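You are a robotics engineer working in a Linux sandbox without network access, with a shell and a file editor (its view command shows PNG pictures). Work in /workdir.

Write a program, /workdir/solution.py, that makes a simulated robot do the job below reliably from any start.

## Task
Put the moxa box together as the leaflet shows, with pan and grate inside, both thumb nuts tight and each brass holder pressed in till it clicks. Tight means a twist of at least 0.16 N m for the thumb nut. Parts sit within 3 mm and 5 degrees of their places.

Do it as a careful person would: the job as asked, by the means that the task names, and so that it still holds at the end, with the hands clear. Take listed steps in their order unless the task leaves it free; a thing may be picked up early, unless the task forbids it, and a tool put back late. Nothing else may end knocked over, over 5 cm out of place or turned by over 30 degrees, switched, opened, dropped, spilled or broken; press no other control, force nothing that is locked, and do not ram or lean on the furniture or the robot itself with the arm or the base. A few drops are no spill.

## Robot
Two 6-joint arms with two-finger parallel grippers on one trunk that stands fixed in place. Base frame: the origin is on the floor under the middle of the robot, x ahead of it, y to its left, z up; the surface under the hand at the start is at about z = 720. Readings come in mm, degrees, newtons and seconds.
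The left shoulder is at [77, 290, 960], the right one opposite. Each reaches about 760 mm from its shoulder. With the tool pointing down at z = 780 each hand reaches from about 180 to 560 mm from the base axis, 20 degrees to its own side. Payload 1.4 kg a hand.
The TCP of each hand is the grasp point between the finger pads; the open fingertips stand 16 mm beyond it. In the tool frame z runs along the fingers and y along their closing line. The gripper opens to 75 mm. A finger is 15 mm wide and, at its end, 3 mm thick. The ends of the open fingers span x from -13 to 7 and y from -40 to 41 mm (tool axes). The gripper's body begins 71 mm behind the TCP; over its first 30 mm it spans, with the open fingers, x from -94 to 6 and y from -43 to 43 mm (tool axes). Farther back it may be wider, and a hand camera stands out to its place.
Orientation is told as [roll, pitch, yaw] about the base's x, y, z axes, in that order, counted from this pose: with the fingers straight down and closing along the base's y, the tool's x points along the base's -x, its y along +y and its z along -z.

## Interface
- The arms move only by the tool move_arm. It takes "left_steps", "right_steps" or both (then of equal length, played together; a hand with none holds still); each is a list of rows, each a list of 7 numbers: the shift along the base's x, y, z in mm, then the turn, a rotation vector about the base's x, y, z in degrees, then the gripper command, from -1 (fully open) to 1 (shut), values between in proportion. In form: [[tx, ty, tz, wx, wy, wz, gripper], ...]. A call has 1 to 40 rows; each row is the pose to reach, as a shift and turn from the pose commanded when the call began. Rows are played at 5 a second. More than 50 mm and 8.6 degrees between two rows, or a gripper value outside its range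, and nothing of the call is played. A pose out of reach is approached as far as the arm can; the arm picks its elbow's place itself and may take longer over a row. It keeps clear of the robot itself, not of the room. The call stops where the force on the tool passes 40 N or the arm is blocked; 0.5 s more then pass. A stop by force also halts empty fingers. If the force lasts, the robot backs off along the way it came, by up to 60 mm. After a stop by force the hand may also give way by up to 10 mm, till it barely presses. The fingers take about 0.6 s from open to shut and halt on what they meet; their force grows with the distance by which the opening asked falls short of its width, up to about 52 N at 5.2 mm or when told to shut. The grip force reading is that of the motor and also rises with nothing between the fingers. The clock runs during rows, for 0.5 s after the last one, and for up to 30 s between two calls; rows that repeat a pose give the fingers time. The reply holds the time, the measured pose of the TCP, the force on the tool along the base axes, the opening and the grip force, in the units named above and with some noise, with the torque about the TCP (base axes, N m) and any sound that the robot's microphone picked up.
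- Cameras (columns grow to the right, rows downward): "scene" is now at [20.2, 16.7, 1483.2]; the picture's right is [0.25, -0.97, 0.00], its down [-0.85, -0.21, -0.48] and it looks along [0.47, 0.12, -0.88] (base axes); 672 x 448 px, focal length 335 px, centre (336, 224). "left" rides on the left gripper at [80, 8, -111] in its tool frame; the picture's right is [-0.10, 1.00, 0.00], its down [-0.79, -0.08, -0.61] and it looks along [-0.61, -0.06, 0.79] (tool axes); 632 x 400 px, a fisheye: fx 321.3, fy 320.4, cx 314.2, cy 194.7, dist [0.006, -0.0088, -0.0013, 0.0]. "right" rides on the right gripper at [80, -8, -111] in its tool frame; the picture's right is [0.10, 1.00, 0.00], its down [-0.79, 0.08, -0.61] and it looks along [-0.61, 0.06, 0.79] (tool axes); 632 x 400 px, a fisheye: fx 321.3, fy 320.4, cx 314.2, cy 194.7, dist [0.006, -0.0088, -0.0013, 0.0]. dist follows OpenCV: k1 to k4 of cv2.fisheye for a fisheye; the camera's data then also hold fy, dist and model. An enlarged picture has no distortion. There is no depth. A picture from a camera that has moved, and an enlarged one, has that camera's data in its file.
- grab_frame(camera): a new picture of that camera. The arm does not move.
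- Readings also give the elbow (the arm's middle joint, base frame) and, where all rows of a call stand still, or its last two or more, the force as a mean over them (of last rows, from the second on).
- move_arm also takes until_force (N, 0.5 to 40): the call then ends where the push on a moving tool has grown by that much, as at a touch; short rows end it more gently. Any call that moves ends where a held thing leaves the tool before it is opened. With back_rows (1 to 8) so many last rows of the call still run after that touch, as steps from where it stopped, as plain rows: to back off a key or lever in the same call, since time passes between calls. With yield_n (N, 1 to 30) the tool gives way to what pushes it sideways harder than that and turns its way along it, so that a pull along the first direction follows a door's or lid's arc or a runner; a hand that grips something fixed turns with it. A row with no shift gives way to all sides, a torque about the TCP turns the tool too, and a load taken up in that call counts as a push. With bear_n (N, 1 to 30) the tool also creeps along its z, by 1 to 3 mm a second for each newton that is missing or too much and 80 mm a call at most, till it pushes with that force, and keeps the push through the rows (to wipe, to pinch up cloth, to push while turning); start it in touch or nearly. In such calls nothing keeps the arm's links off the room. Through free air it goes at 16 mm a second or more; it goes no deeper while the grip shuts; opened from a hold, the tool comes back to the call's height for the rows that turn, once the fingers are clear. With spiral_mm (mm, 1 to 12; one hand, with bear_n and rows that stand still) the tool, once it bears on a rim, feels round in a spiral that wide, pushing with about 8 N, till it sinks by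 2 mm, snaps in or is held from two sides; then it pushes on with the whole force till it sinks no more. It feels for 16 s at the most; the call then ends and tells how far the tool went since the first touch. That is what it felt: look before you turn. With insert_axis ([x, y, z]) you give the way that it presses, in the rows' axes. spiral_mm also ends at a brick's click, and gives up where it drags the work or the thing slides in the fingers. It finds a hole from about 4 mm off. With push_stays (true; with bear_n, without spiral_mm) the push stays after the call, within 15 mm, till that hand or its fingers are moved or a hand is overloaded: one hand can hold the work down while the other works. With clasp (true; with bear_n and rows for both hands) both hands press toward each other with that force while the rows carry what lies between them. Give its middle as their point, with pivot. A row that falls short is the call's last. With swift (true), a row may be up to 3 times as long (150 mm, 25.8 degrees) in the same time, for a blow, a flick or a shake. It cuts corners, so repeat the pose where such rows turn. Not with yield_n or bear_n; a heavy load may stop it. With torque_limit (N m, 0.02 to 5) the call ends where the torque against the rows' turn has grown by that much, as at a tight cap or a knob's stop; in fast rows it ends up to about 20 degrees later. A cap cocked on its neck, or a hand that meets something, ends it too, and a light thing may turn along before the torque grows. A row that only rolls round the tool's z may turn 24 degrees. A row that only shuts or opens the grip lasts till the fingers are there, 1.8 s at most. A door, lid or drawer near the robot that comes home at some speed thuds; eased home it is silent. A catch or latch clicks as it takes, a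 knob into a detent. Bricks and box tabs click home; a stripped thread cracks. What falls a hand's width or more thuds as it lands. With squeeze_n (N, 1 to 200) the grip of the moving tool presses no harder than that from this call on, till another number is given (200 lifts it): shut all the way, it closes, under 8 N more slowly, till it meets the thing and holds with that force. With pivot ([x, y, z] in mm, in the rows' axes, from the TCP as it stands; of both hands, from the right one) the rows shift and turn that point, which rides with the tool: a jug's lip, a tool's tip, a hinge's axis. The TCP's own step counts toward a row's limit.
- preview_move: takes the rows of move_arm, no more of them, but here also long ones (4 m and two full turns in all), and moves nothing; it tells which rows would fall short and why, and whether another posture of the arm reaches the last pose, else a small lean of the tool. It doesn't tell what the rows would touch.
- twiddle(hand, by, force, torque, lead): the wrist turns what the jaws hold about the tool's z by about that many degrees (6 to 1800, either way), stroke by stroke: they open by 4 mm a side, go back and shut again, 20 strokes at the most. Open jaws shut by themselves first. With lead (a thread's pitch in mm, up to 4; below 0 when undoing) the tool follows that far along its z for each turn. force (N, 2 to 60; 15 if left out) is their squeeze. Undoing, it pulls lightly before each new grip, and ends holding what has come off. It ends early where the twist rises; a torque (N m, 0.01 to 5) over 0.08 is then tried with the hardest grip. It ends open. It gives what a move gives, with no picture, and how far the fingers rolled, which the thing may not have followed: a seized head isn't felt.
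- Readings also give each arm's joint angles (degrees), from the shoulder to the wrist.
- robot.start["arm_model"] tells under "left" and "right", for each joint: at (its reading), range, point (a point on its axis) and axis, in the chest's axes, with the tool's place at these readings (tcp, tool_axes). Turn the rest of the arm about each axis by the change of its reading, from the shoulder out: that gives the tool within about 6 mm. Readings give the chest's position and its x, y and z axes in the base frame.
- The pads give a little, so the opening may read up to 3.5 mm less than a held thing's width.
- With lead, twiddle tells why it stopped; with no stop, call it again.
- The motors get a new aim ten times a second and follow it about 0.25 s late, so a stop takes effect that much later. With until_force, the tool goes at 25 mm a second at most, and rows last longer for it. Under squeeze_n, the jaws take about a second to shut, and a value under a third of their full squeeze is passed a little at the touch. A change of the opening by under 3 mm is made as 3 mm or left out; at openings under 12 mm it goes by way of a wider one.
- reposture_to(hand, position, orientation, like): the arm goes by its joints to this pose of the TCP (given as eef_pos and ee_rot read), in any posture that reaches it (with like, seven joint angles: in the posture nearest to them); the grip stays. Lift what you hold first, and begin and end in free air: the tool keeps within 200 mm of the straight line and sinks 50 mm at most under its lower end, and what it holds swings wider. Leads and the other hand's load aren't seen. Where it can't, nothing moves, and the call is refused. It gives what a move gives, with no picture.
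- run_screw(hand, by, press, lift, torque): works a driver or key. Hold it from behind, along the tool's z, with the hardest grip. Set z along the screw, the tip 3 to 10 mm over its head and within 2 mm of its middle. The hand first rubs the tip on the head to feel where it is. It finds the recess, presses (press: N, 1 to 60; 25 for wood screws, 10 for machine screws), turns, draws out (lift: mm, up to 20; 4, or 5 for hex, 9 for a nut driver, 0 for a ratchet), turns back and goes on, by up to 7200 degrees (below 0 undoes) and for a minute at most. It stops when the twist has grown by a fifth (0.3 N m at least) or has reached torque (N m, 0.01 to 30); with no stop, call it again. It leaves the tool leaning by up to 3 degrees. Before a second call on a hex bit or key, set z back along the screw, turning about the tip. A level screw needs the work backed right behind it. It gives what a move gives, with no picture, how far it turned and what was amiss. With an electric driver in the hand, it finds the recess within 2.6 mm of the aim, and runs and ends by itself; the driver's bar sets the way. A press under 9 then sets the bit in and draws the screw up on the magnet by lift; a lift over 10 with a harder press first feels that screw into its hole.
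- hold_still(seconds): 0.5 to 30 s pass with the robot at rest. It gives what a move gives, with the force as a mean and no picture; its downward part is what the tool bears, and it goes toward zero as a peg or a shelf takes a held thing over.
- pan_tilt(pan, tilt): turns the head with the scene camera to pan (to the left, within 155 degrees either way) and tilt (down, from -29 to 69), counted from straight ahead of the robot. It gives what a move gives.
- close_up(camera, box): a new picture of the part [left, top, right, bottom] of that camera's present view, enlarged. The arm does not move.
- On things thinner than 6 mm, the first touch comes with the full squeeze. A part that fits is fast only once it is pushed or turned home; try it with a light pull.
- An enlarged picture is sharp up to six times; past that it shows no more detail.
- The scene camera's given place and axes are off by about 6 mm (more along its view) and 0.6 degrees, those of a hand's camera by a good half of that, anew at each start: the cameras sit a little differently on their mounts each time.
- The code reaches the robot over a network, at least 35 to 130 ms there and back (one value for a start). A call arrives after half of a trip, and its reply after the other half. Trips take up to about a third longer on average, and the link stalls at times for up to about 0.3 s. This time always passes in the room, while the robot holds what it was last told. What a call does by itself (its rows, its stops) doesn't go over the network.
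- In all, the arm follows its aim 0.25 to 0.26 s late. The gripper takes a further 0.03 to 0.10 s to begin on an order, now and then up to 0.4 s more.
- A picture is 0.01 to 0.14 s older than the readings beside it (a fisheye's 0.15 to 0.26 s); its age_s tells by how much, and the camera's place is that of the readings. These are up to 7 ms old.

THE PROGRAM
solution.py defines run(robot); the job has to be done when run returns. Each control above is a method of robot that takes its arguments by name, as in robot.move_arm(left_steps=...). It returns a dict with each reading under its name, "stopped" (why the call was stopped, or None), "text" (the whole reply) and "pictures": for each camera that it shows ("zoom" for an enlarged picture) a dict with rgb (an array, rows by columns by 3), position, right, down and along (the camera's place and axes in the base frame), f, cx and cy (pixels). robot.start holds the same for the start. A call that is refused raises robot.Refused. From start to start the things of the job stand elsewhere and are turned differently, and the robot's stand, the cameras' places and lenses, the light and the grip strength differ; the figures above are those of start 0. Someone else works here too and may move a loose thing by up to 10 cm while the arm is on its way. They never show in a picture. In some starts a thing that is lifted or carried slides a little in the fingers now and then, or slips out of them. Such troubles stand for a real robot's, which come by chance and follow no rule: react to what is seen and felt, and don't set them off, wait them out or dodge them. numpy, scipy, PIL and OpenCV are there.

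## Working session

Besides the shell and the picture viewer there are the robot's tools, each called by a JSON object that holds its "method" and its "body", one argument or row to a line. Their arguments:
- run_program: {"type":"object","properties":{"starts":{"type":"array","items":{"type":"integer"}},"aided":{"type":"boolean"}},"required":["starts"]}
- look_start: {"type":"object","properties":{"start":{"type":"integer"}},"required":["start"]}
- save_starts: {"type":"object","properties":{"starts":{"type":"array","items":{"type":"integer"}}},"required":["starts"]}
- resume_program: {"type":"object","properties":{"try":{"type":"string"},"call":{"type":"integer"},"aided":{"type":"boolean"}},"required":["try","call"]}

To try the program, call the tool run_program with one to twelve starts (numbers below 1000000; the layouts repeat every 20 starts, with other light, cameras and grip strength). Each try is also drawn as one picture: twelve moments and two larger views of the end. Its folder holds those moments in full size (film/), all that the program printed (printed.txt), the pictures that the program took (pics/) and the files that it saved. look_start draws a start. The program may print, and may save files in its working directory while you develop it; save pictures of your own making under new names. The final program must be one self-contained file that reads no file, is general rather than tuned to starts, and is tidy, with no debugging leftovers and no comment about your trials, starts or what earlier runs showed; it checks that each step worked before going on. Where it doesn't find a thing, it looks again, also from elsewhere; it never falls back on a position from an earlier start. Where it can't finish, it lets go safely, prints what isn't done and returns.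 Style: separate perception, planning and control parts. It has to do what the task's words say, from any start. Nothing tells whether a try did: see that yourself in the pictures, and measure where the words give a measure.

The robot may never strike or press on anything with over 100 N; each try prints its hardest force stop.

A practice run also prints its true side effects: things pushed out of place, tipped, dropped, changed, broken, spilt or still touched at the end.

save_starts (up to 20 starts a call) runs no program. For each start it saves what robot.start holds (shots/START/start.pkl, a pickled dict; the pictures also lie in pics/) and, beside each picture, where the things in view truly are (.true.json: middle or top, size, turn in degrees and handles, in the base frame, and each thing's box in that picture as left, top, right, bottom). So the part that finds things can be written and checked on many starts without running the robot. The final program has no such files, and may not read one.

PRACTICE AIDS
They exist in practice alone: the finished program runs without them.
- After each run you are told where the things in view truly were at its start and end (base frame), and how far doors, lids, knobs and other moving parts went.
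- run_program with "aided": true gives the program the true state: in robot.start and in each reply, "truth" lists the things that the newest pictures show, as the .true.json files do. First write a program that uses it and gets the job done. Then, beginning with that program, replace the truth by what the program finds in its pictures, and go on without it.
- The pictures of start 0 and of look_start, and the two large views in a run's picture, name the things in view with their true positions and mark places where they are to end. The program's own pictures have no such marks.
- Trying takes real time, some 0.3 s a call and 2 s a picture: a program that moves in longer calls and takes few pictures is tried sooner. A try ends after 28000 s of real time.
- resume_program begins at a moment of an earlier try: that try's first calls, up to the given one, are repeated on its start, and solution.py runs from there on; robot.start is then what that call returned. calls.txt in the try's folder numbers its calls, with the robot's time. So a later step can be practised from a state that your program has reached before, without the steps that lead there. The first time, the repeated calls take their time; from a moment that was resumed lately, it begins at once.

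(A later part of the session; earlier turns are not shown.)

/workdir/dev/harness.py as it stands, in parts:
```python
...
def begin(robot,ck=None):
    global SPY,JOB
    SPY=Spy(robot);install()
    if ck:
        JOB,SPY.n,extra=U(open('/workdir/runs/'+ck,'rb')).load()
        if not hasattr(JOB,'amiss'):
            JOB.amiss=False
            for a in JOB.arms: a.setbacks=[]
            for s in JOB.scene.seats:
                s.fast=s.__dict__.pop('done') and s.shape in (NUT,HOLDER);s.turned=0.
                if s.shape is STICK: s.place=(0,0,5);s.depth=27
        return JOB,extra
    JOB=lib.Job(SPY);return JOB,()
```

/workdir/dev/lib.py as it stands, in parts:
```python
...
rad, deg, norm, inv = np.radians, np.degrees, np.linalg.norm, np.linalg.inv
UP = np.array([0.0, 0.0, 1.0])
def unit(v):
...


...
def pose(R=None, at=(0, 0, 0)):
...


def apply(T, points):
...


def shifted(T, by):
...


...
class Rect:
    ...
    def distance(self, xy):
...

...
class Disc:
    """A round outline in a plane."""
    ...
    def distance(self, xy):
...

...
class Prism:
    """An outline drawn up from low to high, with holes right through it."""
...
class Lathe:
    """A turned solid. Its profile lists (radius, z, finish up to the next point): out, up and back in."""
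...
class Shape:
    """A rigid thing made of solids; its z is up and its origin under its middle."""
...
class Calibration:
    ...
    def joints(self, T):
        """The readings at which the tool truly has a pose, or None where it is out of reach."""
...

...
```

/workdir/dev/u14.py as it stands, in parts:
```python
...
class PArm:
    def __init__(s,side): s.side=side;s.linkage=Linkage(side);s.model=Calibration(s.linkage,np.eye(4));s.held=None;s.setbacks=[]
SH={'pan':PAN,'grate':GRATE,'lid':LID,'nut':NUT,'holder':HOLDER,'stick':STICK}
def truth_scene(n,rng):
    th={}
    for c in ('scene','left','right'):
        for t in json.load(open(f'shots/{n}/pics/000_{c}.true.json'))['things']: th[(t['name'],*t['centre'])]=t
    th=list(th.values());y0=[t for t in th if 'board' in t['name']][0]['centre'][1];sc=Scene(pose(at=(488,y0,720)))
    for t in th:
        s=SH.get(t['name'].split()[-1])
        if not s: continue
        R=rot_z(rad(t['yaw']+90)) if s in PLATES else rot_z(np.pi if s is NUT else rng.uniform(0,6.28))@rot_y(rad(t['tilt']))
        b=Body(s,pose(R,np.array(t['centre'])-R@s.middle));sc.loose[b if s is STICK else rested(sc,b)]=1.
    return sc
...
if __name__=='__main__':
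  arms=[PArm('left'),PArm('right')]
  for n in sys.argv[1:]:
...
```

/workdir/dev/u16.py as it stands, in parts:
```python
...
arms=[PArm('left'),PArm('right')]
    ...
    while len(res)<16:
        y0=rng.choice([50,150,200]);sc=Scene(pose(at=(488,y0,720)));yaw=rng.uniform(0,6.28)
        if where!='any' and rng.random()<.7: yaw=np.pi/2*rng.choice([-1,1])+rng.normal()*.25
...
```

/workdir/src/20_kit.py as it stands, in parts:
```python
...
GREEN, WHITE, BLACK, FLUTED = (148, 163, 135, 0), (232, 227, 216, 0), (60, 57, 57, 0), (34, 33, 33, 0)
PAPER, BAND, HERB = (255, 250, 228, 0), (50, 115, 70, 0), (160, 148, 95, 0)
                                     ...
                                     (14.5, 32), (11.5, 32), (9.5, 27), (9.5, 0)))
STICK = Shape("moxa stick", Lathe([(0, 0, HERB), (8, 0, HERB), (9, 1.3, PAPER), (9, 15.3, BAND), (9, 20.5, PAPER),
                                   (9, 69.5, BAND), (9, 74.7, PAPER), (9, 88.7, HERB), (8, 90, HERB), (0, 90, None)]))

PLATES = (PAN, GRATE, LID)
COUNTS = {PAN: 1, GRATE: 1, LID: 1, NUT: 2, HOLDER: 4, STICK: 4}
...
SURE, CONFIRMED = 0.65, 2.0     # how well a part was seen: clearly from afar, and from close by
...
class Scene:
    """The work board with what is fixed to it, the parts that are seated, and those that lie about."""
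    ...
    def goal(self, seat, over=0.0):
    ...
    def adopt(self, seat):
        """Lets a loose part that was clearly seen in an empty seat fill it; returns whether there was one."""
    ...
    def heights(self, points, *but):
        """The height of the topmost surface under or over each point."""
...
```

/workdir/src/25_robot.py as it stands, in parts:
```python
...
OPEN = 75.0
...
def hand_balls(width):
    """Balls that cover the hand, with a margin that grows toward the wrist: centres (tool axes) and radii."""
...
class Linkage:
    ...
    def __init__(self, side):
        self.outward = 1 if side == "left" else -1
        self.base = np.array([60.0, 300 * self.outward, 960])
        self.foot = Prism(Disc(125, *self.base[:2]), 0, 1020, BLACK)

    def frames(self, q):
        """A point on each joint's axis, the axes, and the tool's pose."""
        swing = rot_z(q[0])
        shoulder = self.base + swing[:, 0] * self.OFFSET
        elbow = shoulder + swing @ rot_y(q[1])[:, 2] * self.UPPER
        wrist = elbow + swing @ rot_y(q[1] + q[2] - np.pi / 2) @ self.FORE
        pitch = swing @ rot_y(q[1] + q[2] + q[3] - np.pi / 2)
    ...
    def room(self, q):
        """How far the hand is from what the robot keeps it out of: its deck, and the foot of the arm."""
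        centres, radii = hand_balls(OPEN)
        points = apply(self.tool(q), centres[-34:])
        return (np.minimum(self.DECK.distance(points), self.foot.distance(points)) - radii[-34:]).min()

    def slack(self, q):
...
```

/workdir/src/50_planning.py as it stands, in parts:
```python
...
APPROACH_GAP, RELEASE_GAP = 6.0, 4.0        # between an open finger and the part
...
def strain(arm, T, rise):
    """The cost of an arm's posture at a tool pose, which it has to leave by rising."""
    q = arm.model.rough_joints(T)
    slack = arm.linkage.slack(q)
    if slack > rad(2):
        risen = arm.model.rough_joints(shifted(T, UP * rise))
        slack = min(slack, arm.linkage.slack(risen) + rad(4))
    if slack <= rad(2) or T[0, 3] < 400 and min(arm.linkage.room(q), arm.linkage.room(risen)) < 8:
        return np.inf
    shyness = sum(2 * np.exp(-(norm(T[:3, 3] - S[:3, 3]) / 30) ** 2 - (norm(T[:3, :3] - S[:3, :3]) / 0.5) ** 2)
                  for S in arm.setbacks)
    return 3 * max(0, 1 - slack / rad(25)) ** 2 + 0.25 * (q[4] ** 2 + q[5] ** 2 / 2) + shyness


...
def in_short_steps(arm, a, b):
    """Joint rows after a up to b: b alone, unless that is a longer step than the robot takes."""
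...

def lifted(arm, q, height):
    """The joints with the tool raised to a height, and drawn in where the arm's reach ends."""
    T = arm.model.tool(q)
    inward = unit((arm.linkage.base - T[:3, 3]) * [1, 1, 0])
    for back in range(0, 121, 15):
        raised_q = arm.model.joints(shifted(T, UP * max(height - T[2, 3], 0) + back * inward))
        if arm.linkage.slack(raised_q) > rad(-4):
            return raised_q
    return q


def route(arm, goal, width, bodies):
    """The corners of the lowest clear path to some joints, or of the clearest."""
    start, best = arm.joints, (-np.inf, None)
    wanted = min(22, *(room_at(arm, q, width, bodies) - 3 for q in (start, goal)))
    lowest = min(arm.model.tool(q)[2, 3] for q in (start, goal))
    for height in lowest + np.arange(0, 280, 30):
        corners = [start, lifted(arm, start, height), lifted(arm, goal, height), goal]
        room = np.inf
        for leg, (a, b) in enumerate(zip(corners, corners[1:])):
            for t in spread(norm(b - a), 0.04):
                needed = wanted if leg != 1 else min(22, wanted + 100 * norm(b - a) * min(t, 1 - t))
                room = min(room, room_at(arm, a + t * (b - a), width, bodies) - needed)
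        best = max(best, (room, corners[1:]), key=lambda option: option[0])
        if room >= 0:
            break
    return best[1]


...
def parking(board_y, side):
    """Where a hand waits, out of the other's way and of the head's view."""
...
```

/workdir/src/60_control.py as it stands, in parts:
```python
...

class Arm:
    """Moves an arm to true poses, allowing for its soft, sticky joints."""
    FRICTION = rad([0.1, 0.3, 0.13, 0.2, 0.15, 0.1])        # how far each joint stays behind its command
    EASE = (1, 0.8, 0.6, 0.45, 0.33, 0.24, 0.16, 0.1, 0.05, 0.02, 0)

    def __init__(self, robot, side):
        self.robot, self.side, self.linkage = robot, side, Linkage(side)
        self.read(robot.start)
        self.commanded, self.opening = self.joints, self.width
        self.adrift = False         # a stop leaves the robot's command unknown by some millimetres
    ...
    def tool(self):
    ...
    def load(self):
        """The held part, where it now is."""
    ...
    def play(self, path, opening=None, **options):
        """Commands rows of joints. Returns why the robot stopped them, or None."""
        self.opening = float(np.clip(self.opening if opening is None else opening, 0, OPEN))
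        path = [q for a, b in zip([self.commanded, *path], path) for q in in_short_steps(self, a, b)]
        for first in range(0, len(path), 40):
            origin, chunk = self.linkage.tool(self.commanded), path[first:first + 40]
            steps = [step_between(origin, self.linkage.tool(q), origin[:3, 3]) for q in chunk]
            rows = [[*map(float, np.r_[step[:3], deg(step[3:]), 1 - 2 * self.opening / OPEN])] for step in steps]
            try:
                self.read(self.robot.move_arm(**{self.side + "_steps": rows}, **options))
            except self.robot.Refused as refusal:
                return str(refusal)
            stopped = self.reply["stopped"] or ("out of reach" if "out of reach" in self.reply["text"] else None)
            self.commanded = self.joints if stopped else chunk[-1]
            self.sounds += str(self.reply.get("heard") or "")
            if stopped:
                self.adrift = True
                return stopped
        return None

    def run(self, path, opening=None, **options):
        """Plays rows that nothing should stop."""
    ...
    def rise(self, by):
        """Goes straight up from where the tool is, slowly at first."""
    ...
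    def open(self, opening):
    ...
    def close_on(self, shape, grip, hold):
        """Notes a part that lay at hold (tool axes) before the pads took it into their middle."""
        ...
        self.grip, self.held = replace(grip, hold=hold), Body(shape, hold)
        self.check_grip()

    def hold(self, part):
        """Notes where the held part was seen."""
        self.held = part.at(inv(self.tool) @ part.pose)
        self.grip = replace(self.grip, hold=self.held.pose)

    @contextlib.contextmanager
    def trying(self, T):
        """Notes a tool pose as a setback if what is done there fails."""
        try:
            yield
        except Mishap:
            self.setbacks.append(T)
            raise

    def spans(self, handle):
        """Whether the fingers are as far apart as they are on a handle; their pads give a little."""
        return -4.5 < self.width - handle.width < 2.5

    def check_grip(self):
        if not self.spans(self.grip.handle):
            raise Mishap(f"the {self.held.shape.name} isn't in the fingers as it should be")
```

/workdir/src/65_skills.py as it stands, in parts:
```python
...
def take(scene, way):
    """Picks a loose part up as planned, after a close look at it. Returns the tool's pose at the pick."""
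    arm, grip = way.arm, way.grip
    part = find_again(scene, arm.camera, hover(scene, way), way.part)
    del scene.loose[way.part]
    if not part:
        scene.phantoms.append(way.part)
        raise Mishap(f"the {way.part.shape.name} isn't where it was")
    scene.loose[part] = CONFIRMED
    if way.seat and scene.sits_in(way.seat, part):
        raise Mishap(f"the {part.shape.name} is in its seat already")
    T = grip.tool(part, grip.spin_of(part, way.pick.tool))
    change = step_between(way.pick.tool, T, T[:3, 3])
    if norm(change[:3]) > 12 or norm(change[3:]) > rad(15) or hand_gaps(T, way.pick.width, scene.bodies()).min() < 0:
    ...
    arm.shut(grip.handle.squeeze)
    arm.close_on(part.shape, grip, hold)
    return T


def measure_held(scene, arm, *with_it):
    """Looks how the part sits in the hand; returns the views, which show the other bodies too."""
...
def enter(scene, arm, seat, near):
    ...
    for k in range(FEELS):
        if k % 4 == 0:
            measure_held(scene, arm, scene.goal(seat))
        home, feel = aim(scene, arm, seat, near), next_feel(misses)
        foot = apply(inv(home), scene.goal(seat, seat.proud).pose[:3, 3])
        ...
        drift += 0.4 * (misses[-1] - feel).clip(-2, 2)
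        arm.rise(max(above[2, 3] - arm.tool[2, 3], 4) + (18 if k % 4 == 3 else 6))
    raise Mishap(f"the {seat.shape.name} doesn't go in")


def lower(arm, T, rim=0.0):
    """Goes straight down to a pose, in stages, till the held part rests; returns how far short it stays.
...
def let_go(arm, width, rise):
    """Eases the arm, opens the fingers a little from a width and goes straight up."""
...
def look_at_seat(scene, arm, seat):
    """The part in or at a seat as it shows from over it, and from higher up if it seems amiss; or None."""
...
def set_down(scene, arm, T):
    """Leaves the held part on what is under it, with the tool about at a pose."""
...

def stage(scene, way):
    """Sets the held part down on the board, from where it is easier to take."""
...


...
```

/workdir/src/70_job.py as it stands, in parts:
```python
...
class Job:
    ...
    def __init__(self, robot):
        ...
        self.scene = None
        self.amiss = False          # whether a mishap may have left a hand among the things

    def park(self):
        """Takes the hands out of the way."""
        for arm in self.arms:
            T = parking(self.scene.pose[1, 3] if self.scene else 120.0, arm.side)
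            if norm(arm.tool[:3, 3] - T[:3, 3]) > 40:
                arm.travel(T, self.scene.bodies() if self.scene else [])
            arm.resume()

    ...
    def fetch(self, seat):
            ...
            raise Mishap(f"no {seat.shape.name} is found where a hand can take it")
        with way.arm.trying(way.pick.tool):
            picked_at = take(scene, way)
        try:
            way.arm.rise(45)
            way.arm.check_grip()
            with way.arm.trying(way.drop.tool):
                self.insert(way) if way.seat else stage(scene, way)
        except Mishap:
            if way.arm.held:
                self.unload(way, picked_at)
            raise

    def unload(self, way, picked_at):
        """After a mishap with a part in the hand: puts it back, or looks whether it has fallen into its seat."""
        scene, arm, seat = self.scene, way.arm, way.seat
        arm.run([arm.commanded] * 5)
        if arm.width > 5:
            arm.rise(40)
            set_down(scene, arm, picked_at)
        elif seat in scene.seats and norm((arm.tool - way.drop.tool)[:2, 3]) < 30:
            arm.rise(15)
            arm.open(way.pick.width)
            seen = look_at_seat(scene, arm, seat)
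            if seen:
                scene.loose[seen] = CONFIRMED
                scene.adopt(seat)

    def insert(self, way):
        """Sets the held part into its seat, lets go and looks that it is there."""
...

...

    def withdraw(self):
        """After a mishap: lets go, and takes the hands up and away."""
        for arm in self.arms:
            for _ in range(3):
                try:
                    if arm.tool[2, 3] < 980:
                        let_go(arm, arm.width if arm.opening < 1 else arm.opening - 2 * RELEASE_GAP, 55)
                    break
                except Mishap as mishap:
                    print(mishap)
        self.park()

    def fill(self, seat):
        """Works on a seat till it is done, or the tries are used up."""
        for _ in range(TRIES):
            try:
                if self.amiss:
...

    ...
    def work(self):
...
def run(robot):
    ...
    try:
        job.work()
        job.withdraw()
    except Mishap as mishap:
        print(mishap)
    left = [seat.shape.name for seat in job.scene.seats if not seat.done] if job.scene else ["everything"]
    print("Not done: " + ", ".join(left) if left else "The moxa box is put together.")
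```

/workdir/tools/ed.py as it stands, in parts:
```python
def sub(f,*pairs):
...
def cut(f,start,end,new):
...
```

```bash
cd /workdir && python3 - <<'EOF'
import sys; sys.path.insert(0,'tools')
from ed import *
cut('src/20_kit.py','STICK = Shape("moxa stick"','PLATES = ','''STICK = Shape("moxa stick", Lathe([(0, 0, HERB), (8, 0, HERB), (9.15, 1.3, PAPER), (9.15, 15.3, BAND),
                                   (9.15, 20.5, PAPER), (9.15, 69.5, BAND), (9.15, 74.7, PAPER), (9.15, 88.7, HERB),
                                   (8, 90, HERB), (0, 90, None)]))

''')
sub('src/25_robot.py','''        self.foot = Prism(Disc(125, *self.base[:2]), 0, 1020, BLACK)
''','''        self.foot = Prism(Disc(125, *self.base[:2]), 0, 1020, BLACK)
        self.neighbour = None
        self.keep_off((230, -350 * self.outward))

    def keep_off(self, place):
        """Notes over which place the other hand waits."""
        self.neighbour = Prism(Disc(200, *place[:2]), 1010, 1400, BLACK)
''',
'''        """How far the hand is from what the robot keeps it out of: its deck, and the foot of the arm."""
        centres, radii = hand_balls(OPEN)
        points = apply(self.tool(q), centres[-34:])
        return (np.minimum(self.DECK.distance(points), self.foot.distance(points)) - radii[-34:]).min()
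''','''        """How far the hand is from what the robot keeps it out of: its deck, the arm's foot, the other hand."""
        centres, radii = hand_balls(OPEN)
        points = apply(self.tool(q), centres[-34:])
        return min((solid.distance(points) - radii[-34:]).min() for solid in (self.DECK, self.foot, self.neighbour))

    def within_stops(self, q):
        return q.clip(self.LOW + rad(0.3), self.HIGH - rad(0.3))
''')
sub('src/50_planning.py','''    if slack <= rad(2) or T[0, 3] < 400 and min(''','''    close_by = T[0, 3] < 400 or norm(T[:2, 3] - arm.linkage.neighbour.outline.centre) < 330
    if slack <= rad(2) or close_by and min(''')
cut('src/50_planning.py','def lifted(arm','def route(','''def lifted(arm, q, height):
    """The joints with the tool raised to a height; it draws in where the arm ends, and leans where the wrist does."""
    T = arm.model.tool(q)
    inward = unit((arm.linkage.base - T[:3, 3]) * [1, 1, 0])
    for back in range(0, 121, 15):
        raised_q = arm.model.joints(shifted(T, UP * max(height - T[2, 3], 0) + back * inward))
        if raised_q is not None and raised_q[2] > arm.linkage.KINK + rad(10):
            return arm.linkage.within_stops(raised_q)
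    return q


''')
sub('src/60_control.py','''        path = [q for a, b in zip([self.commanded, *path], path) for q in in_short_steps(self, a, b)]
''','''        path = [self.linkage.within_stops(q) for q in path]
        path = [q for a, b in zip([self.commanded, *path], path) for q in in_short_steps(self, a, b)]
''')
sub('src/65_skills.py','''        if k % 4 == 0:
            measure_held(scene, arm, scene.goal(seat))
''','''        measure_held(scene, arm, scene.goal(seat))
''','''        arm.rise(max(above[2, 3] - arm.tool[2, 3], 4) + (18 if k % 4 == 3 else 6))''','''        arm.rise(max(above[2, 3] - arm.tool[2, 3], 4) + 14)''',
'''def stage(scene, way):''','''def put_down(scene, arm):
    """Lowers the held part onto whatever is right under it."""
    skin = arm.load.skin
    lower(arm, shifted(arm.tool, -UP * (skin[:, 2] - scene.heights(skin)).min()))


def stage(scene, way):''')
sub('src/70_job.py','''        self.amiss = False          # whether a mishap may have left a hand among the things
''','''        self.amiss = False          # whether a mishap may have left a hand among the things
        self.errand = None          # the transfer that a hand is in the middle of
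''',
'''            T = parking(self.scene.pose[1, 3] if self.scene else 120.0, arm.side)
''','''            T = parking(self.scene.pose[1, 3] if self.scene else 120.0, arm.side)
            other.linkage.keep_off(T[:3, 3])
''','''        """Takes the hands out of the way."""
        for arm in self.arms:
''','''        """Takes the hands out of the way."""
        for arm, other in zip(self.arms, self.arms[::-1]):
''')
cut('src/70_job.py','''        with way.arm.trying(way.pick.tool):
            picked_at''','    def insert(','''        with way.arm.trying(way.pick.tool):
            take(scene, way)
            self.errand = way
            way.arm.rise(45)
            way.arm.check_grip()
        with way.arm.trying(way.drop.tool):
            self.insert(way) if way.seat else stage(scene, way)
        self.errand = None

    def unload(self, way):
        """After a mishap with a part in the hand: puts it back, or looks whether it has fallen into its seat."""
        scene, arm, seat = self.scene, way.arm, way.seat
        arm.run([arm.commanded] * 5)
        if arm.width > 5:
            arm.rise(40)
            set_down(scene, arm, way.pick.tool)
        elif seat in scene.seats and norm((arm.tool - way.drop.tool)[:2, 3]) < 30:
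            arm.rise(15)
            arm.open(way.pick.width)
            seen = look_at_seat(scene, arm, seat)
            if seen:
                scene.loose[seen] = CONFIRMED
                scene.adopt(seat)

''')
cut('src/70_job.py','    def withdraw(self):','    def fill(','''    def withdraw(self):
        """After a mishap: sets down what is held, lets go, and takes the hands up and away."""
        way, self.errand = self.errand, None
        if way and way.arm.held:
            with reported():
                self.unload(way)
        if way and way.arm.held and way.arm.width > 5:
            with reported():
                put_down(self.scene, way.arm)
        for arm in self.arms:
            if arm.held or arm.tool[2, 3] < 980:
                with reported():
                    let_go(arm, arm.width if arm.opening < 1 else arm.opening - 2 * RELEASE_GAP, 55)
        self.park()

''')
sub('src/60_control.py','''class Arm:
''','''@contextlib.contextmanager
def reported():
    """Tells of a mishap, and goes on."""
    try:
        yield
    except Mishap as mishap:
        print(mishap)


class Arm:
''')
sub('src/70_job.py','''    try:
        job.work()
        job.withdraw()
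    except Mishap as mishap:
        print(mishap)
''','''    with reported():
        job.work()
    with reported():
        job.withdraw()
''')
sub('src/65_skills.py','''Returns the tool's pose at the pick."""''','''"""''','''after a close look at it. """''','''after a close look at it."""''','''    arm.close_on(part.shape, grip, hold)
    return T
''','''    arm.close_on(part.shape, grip, hold)
    way.pick.tool = T
''')
sub('dev/harness.py',"        return JOB,extra","        JOB.errand=None\n        for a,o in zip(JOB.arms,JOB.arms[::-1]): o.linkage.keep_off(parking(JOB.scene.pose[1,3],a.side)[:3,3])\n        return JOB,extra")
sub('dev/u14.py',"    for t in th:\n        s=SH","    KEEP(y0)\n    for t in th:\n        s=SH","SH={'pan'","ARMS=[PArm('left'),PArm('right')]\ndef KEEP(y0):\n    for a,o in zip(ARMS,ARMS[::-1]): o.linkage.keep_off(parking(y0,a.side)[:3,3])\nSH={'pan'","  arms=[PArm('left'),PArm('right')]","  arms=ARMS")
sub('dev/u16.py',"arms=[PArm('left'),PArm('right')]","arms=ARMS","sc=Scene(pose(at=(488,y0,720)));","sc=Scene(pose(at=(488,y0,720)));KEEP(y0);")
EOF
python3 tools/build.py && (time python3 dev/u14.py 2 4 17 1 0 18 2>&1 | grep -vE "stick|pan |grate| lid" | cut -c1-150)
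```

```text
start 2 200.0 13
  2.8s l mb nut [365. 227.] t0 g0.7 pick az-15 ln20 c0.0+0.2 -> seat az-15 ln20 c0.0+0.4 bend39
  13.4s r mb nut [314. 210.] t40 g0.7 pick az154 ln-20 c0.3+0.2 -> board az30 ln30 c0.2+0.4 bend91
  3.5s l mb nut [398.  20.] t0 g0.7 pick az-45 ln25 c0.0+0.2 -> seat az-0 ln25 c0.0+0.4 bend65
  2.2s l holder [308. 128.] t0 g0.2 pick az-45 ln25 c0.1+0.2 -> seat az-15 ln25 c0.0+1.0 bend41
  2.8s l holder [333.  46.] t0 g0.2 pick az-45 ln25 c0.0+0.2 -> seat az-0 ln25 c0.0+1.0 bend49
  3.9s l holder [473.  39.] t0 g0.3 pick az-30 ln50 c0.0+0.2 -> seat az-0 ln50 c0.0+1.0 bend109
  1.9s l holder [ 301. -229.] t0 g0.3 pick az-60 ln50 c0.0+0.2 -> seat az-15 ln50 c0.0+1.0 bend105
start 4 50.0 13
  3.3s r mb nut [362.  12.] t0 g0.7 pick az45 ln30 c0.0+0.2 -> seat az30 ln30 c0.0+0.4 bend44
  2.7s l mb nut [432.  63.] t0 g0.7 pick az-30 ln25 c0.0+0.2 -> seat az-15 ln25 c0.0+0.4 bend53
  2.0s l holder [ 378. -279.] t0 g0.3 pick az-60 ln50 c0.0+0.2 -> seat az-30 ln50 c0.0+1.0 bend66
  10.5s r holder [ 534. -243.] t0 g0.1 pick az-0 ln20 c0.0+0.3 -> board az30 ln20 c0.2+0.5 bend77
  3.2s l holder [398.  20.] t0 g0.3 pick az-45 ln30 c0.0+0.2 -> seat az-15 ln30 c0.0+1.0 bend42
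  1.5s r holder [ 348. -375.] t0 g0.4 pick az45 ln40 c0.3+0.2 -> seat az45 ln40 c0.0+1.0 bend47
  6.2s l holder [ 261. -279.] t180 g0.3 pick az-75 ln50 c0.0+0.4 -> board az-90 ln-35 c3.8+0.5 bend90
  1.7s l holder [368. 260.] t81 g0.3 pick az90 ln-31 c0.2+0.2 -> seat az-30 ln50 c0.0+1.0 bend86
start 17 50.0 13
  20.2s l mb nut [314. 105.] t0 g0.7 pick az-0 ln15 c0.1+0.3 -> board az-30 ln15 c0.2+0.4 bend79
  3.4s r mb nut [398.  20.] t0 g0.7 pick az45 ln30 c0.0+0.2 -> seat az30 ln30 c0.0+0.4 bend44
  9.4s l mb nut [301.  16.] t87 g0.7 pick az-0 ln-13 c0.1+0.2 -> board az-90 ln-19 c3.6+0.4 bend101
  1.7s l mb nut [368. 260.] t81 g0.7 pick az90 ln-31 c0.3+0.3 -> seat az-15 ln50 c0.0+0.4 bend92
  3.0s l holder [427. -67.] t0 g0.3 pick az-45 ln50 c0.0+0.2 -> seat az-30 ln50 c0.0+1.0 bend66
  2.7s l holder [ 391. -175.] t0 g0.3 pick az-60 ln30 c0.0+0.2 -> seat az-15 ln30 c0.0+1.0 bend42
  1.5s r holder [ 336. -358.] t0 g0.4 pick az-75 ln40 c0.3+0.2 -> seat az45 ln40 c0.0+1.0 bend47
  1.5s r holder [ 288. -162.] t81 g0.5 pick az77 ln-16 c0.0+0.2 -> seat az30 ln65 c0.0+1.0 bend99
start 1 150.0 13
  1.5s r mb nut [309. 262.] t0 g1.0 pick az45 ln50 c0.0+0.9 -> seat az30 ln50 c0.0+0.4 bend59
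  2.4s l mb nut [440. 154.] t0 g0.7 pick az-15 ln25 c0.0+0.2 -> seat az-15 ln25 c0.0+0.4 bend63
  1.8s r holder [575.  27.] t0 g0.5 pick az75 ln55 c0.2+0.2 -> seat az45 ln55 c0.0+1.0 bend42
  8.7s r holder [ 575. -164.] t0 g0.0 pick az60 ln25 c0.1+0.3 -> board az30 ln25 c0.2+0.5 bend82
  3.0s l holder [398.  30.] t0 g0.2 pick az-45 ln25 c0.0+0.2 -> seat az-15 ln25 c0.0+1.0 bend45
  0.9s r holder [297.  36.] t81 g0.5 pick az112 ln-11 c0.1+0.2 -> seat az45 ln70 c0.0+1.0 bend63
  9.6s r holder [ 343. -309.] t81 g0.9 pick az-33 ln31 c0.8+0.9 -> board az150 ln-32 c1.5+0.4 bend65
  4.8s l holder [398.  30.] t0 g0.2 pick az-45 ln20 c0.0+0.2 -> seat az-15 ln20 c0.0+1.0 bend54
start 0 150.0 13
  2.9s l mb nut [419. 130.] t0 g0.7 pick az-30 ln25 c0.0+0.2 -> seat az-30 ln25 c0.0+0.4 bend41
  0.7s r mb nut [319. 183.] t87 g1.0 pick az180 ln-17 c1.7+0.2 -> seat az45 ln70 c0.0+0.9 bend36
  3.0s l holder [458.  60.] t0 g0.3 pick az-30 ln30 c0.0+0.2 -> seat az-15 ln30 c0.0+1.0 bend46
  1.5s l holder [591. -44.] t0 g0.3 pick az-30 ln50 c0.0+0.2 -> seat az-30 ln50 c0.0+1.0 bend85
  0.8s l holder [299. -14.] t81 g0.5 pick az-147 ln-18 c0.3+0.4 -> seat az-45 ln70 c0.1+1.0 bend114
  6.6s r holder [ 358. -338.] t180 g0.7 pick az67 ln-30 c0.1+0.4 -> board az60 ln42 c3.8+0.5 bend40
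  1.7s l holder [368. 270.] t81 g0.3 pick az60 ln-31 c0.1+0.2 -> seat az-15 ln50 c0.0+1.0 bend100
start 18 150.0 13
  2.7s l mb nut [337. 117.] t0 g0.7 pick az-30 ln25 c0.0+0.2 -> seat az-30 ln25 c0.0+0.4 bend41
  2.4s l mb nut [400. 194.] t0 g0.7 pick az-15 ln25 c0.0+0.2 -> seat az-15 ln25 c0.0+0.4 bend63
  1.6s r holder [ 557. -140.] t0 g0.5 pick az75 ln55 c0.3+0.4 -> seat az45 ln55 c0.0+1.0 bend42
  1.3s l holder [244. -72.] t81 g0.6 pick az-19 ln-25 c0.1+0.4 -> seat az-45 ln60 c0.1+1.0 bend88
  7.0s l holder [ 265. -238.] t180 g0.3 pick az-67 ln50 c0.0+0.4 -> board az-90 ln-35 c3.8+0.5 bend92
  2.0s l holder [368. 270.] t81 g0.3 pick az90 ln-31 c0.2+0.2 -> seat az-15 ln50 c0.0+1.0 bend107
  6.6s r holder [ 349. -337.] t180 g0.7 pick az-47 ln-30 c0.1+0.4 -> board az60 ln42 c3.8+0.5 bend40
  1.7s l holder [368. 270.] t81 g0.3 pick az60 ln-31 c0.1+0.2 -> seat az-15 ln50 c0.0+1.0 bend100
real	3m40.237s
user	3m40.256s
sys	0m0.108s
```

```bash
cd /workdir
cat > dev/brief.sh <<'EOF'
#!/bin/bash
# brief.sh RUN : the unusual lines of each start
for d in /workdir/runs/$1*; do echo "=== $(basename $d) $(grep -c '' $d/printed.txt) lines; $(grep -E 'RESULT' $d/printed.txt)"; grep -E "MISHAP|missed|GAVE|firm|FAIL|CRASH|press False|still False|PLAN None|board az|pose False|Error" $d/printed.txt | cut -c1-150; grep -h "heard" $d/calls.log | grep -v "heard: snap" | awk '{print "   call",$1,$2,$(NF-1),$NF}'; done
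EOF
chmod +x dev/brief.sh
```

```text
(no output)
```

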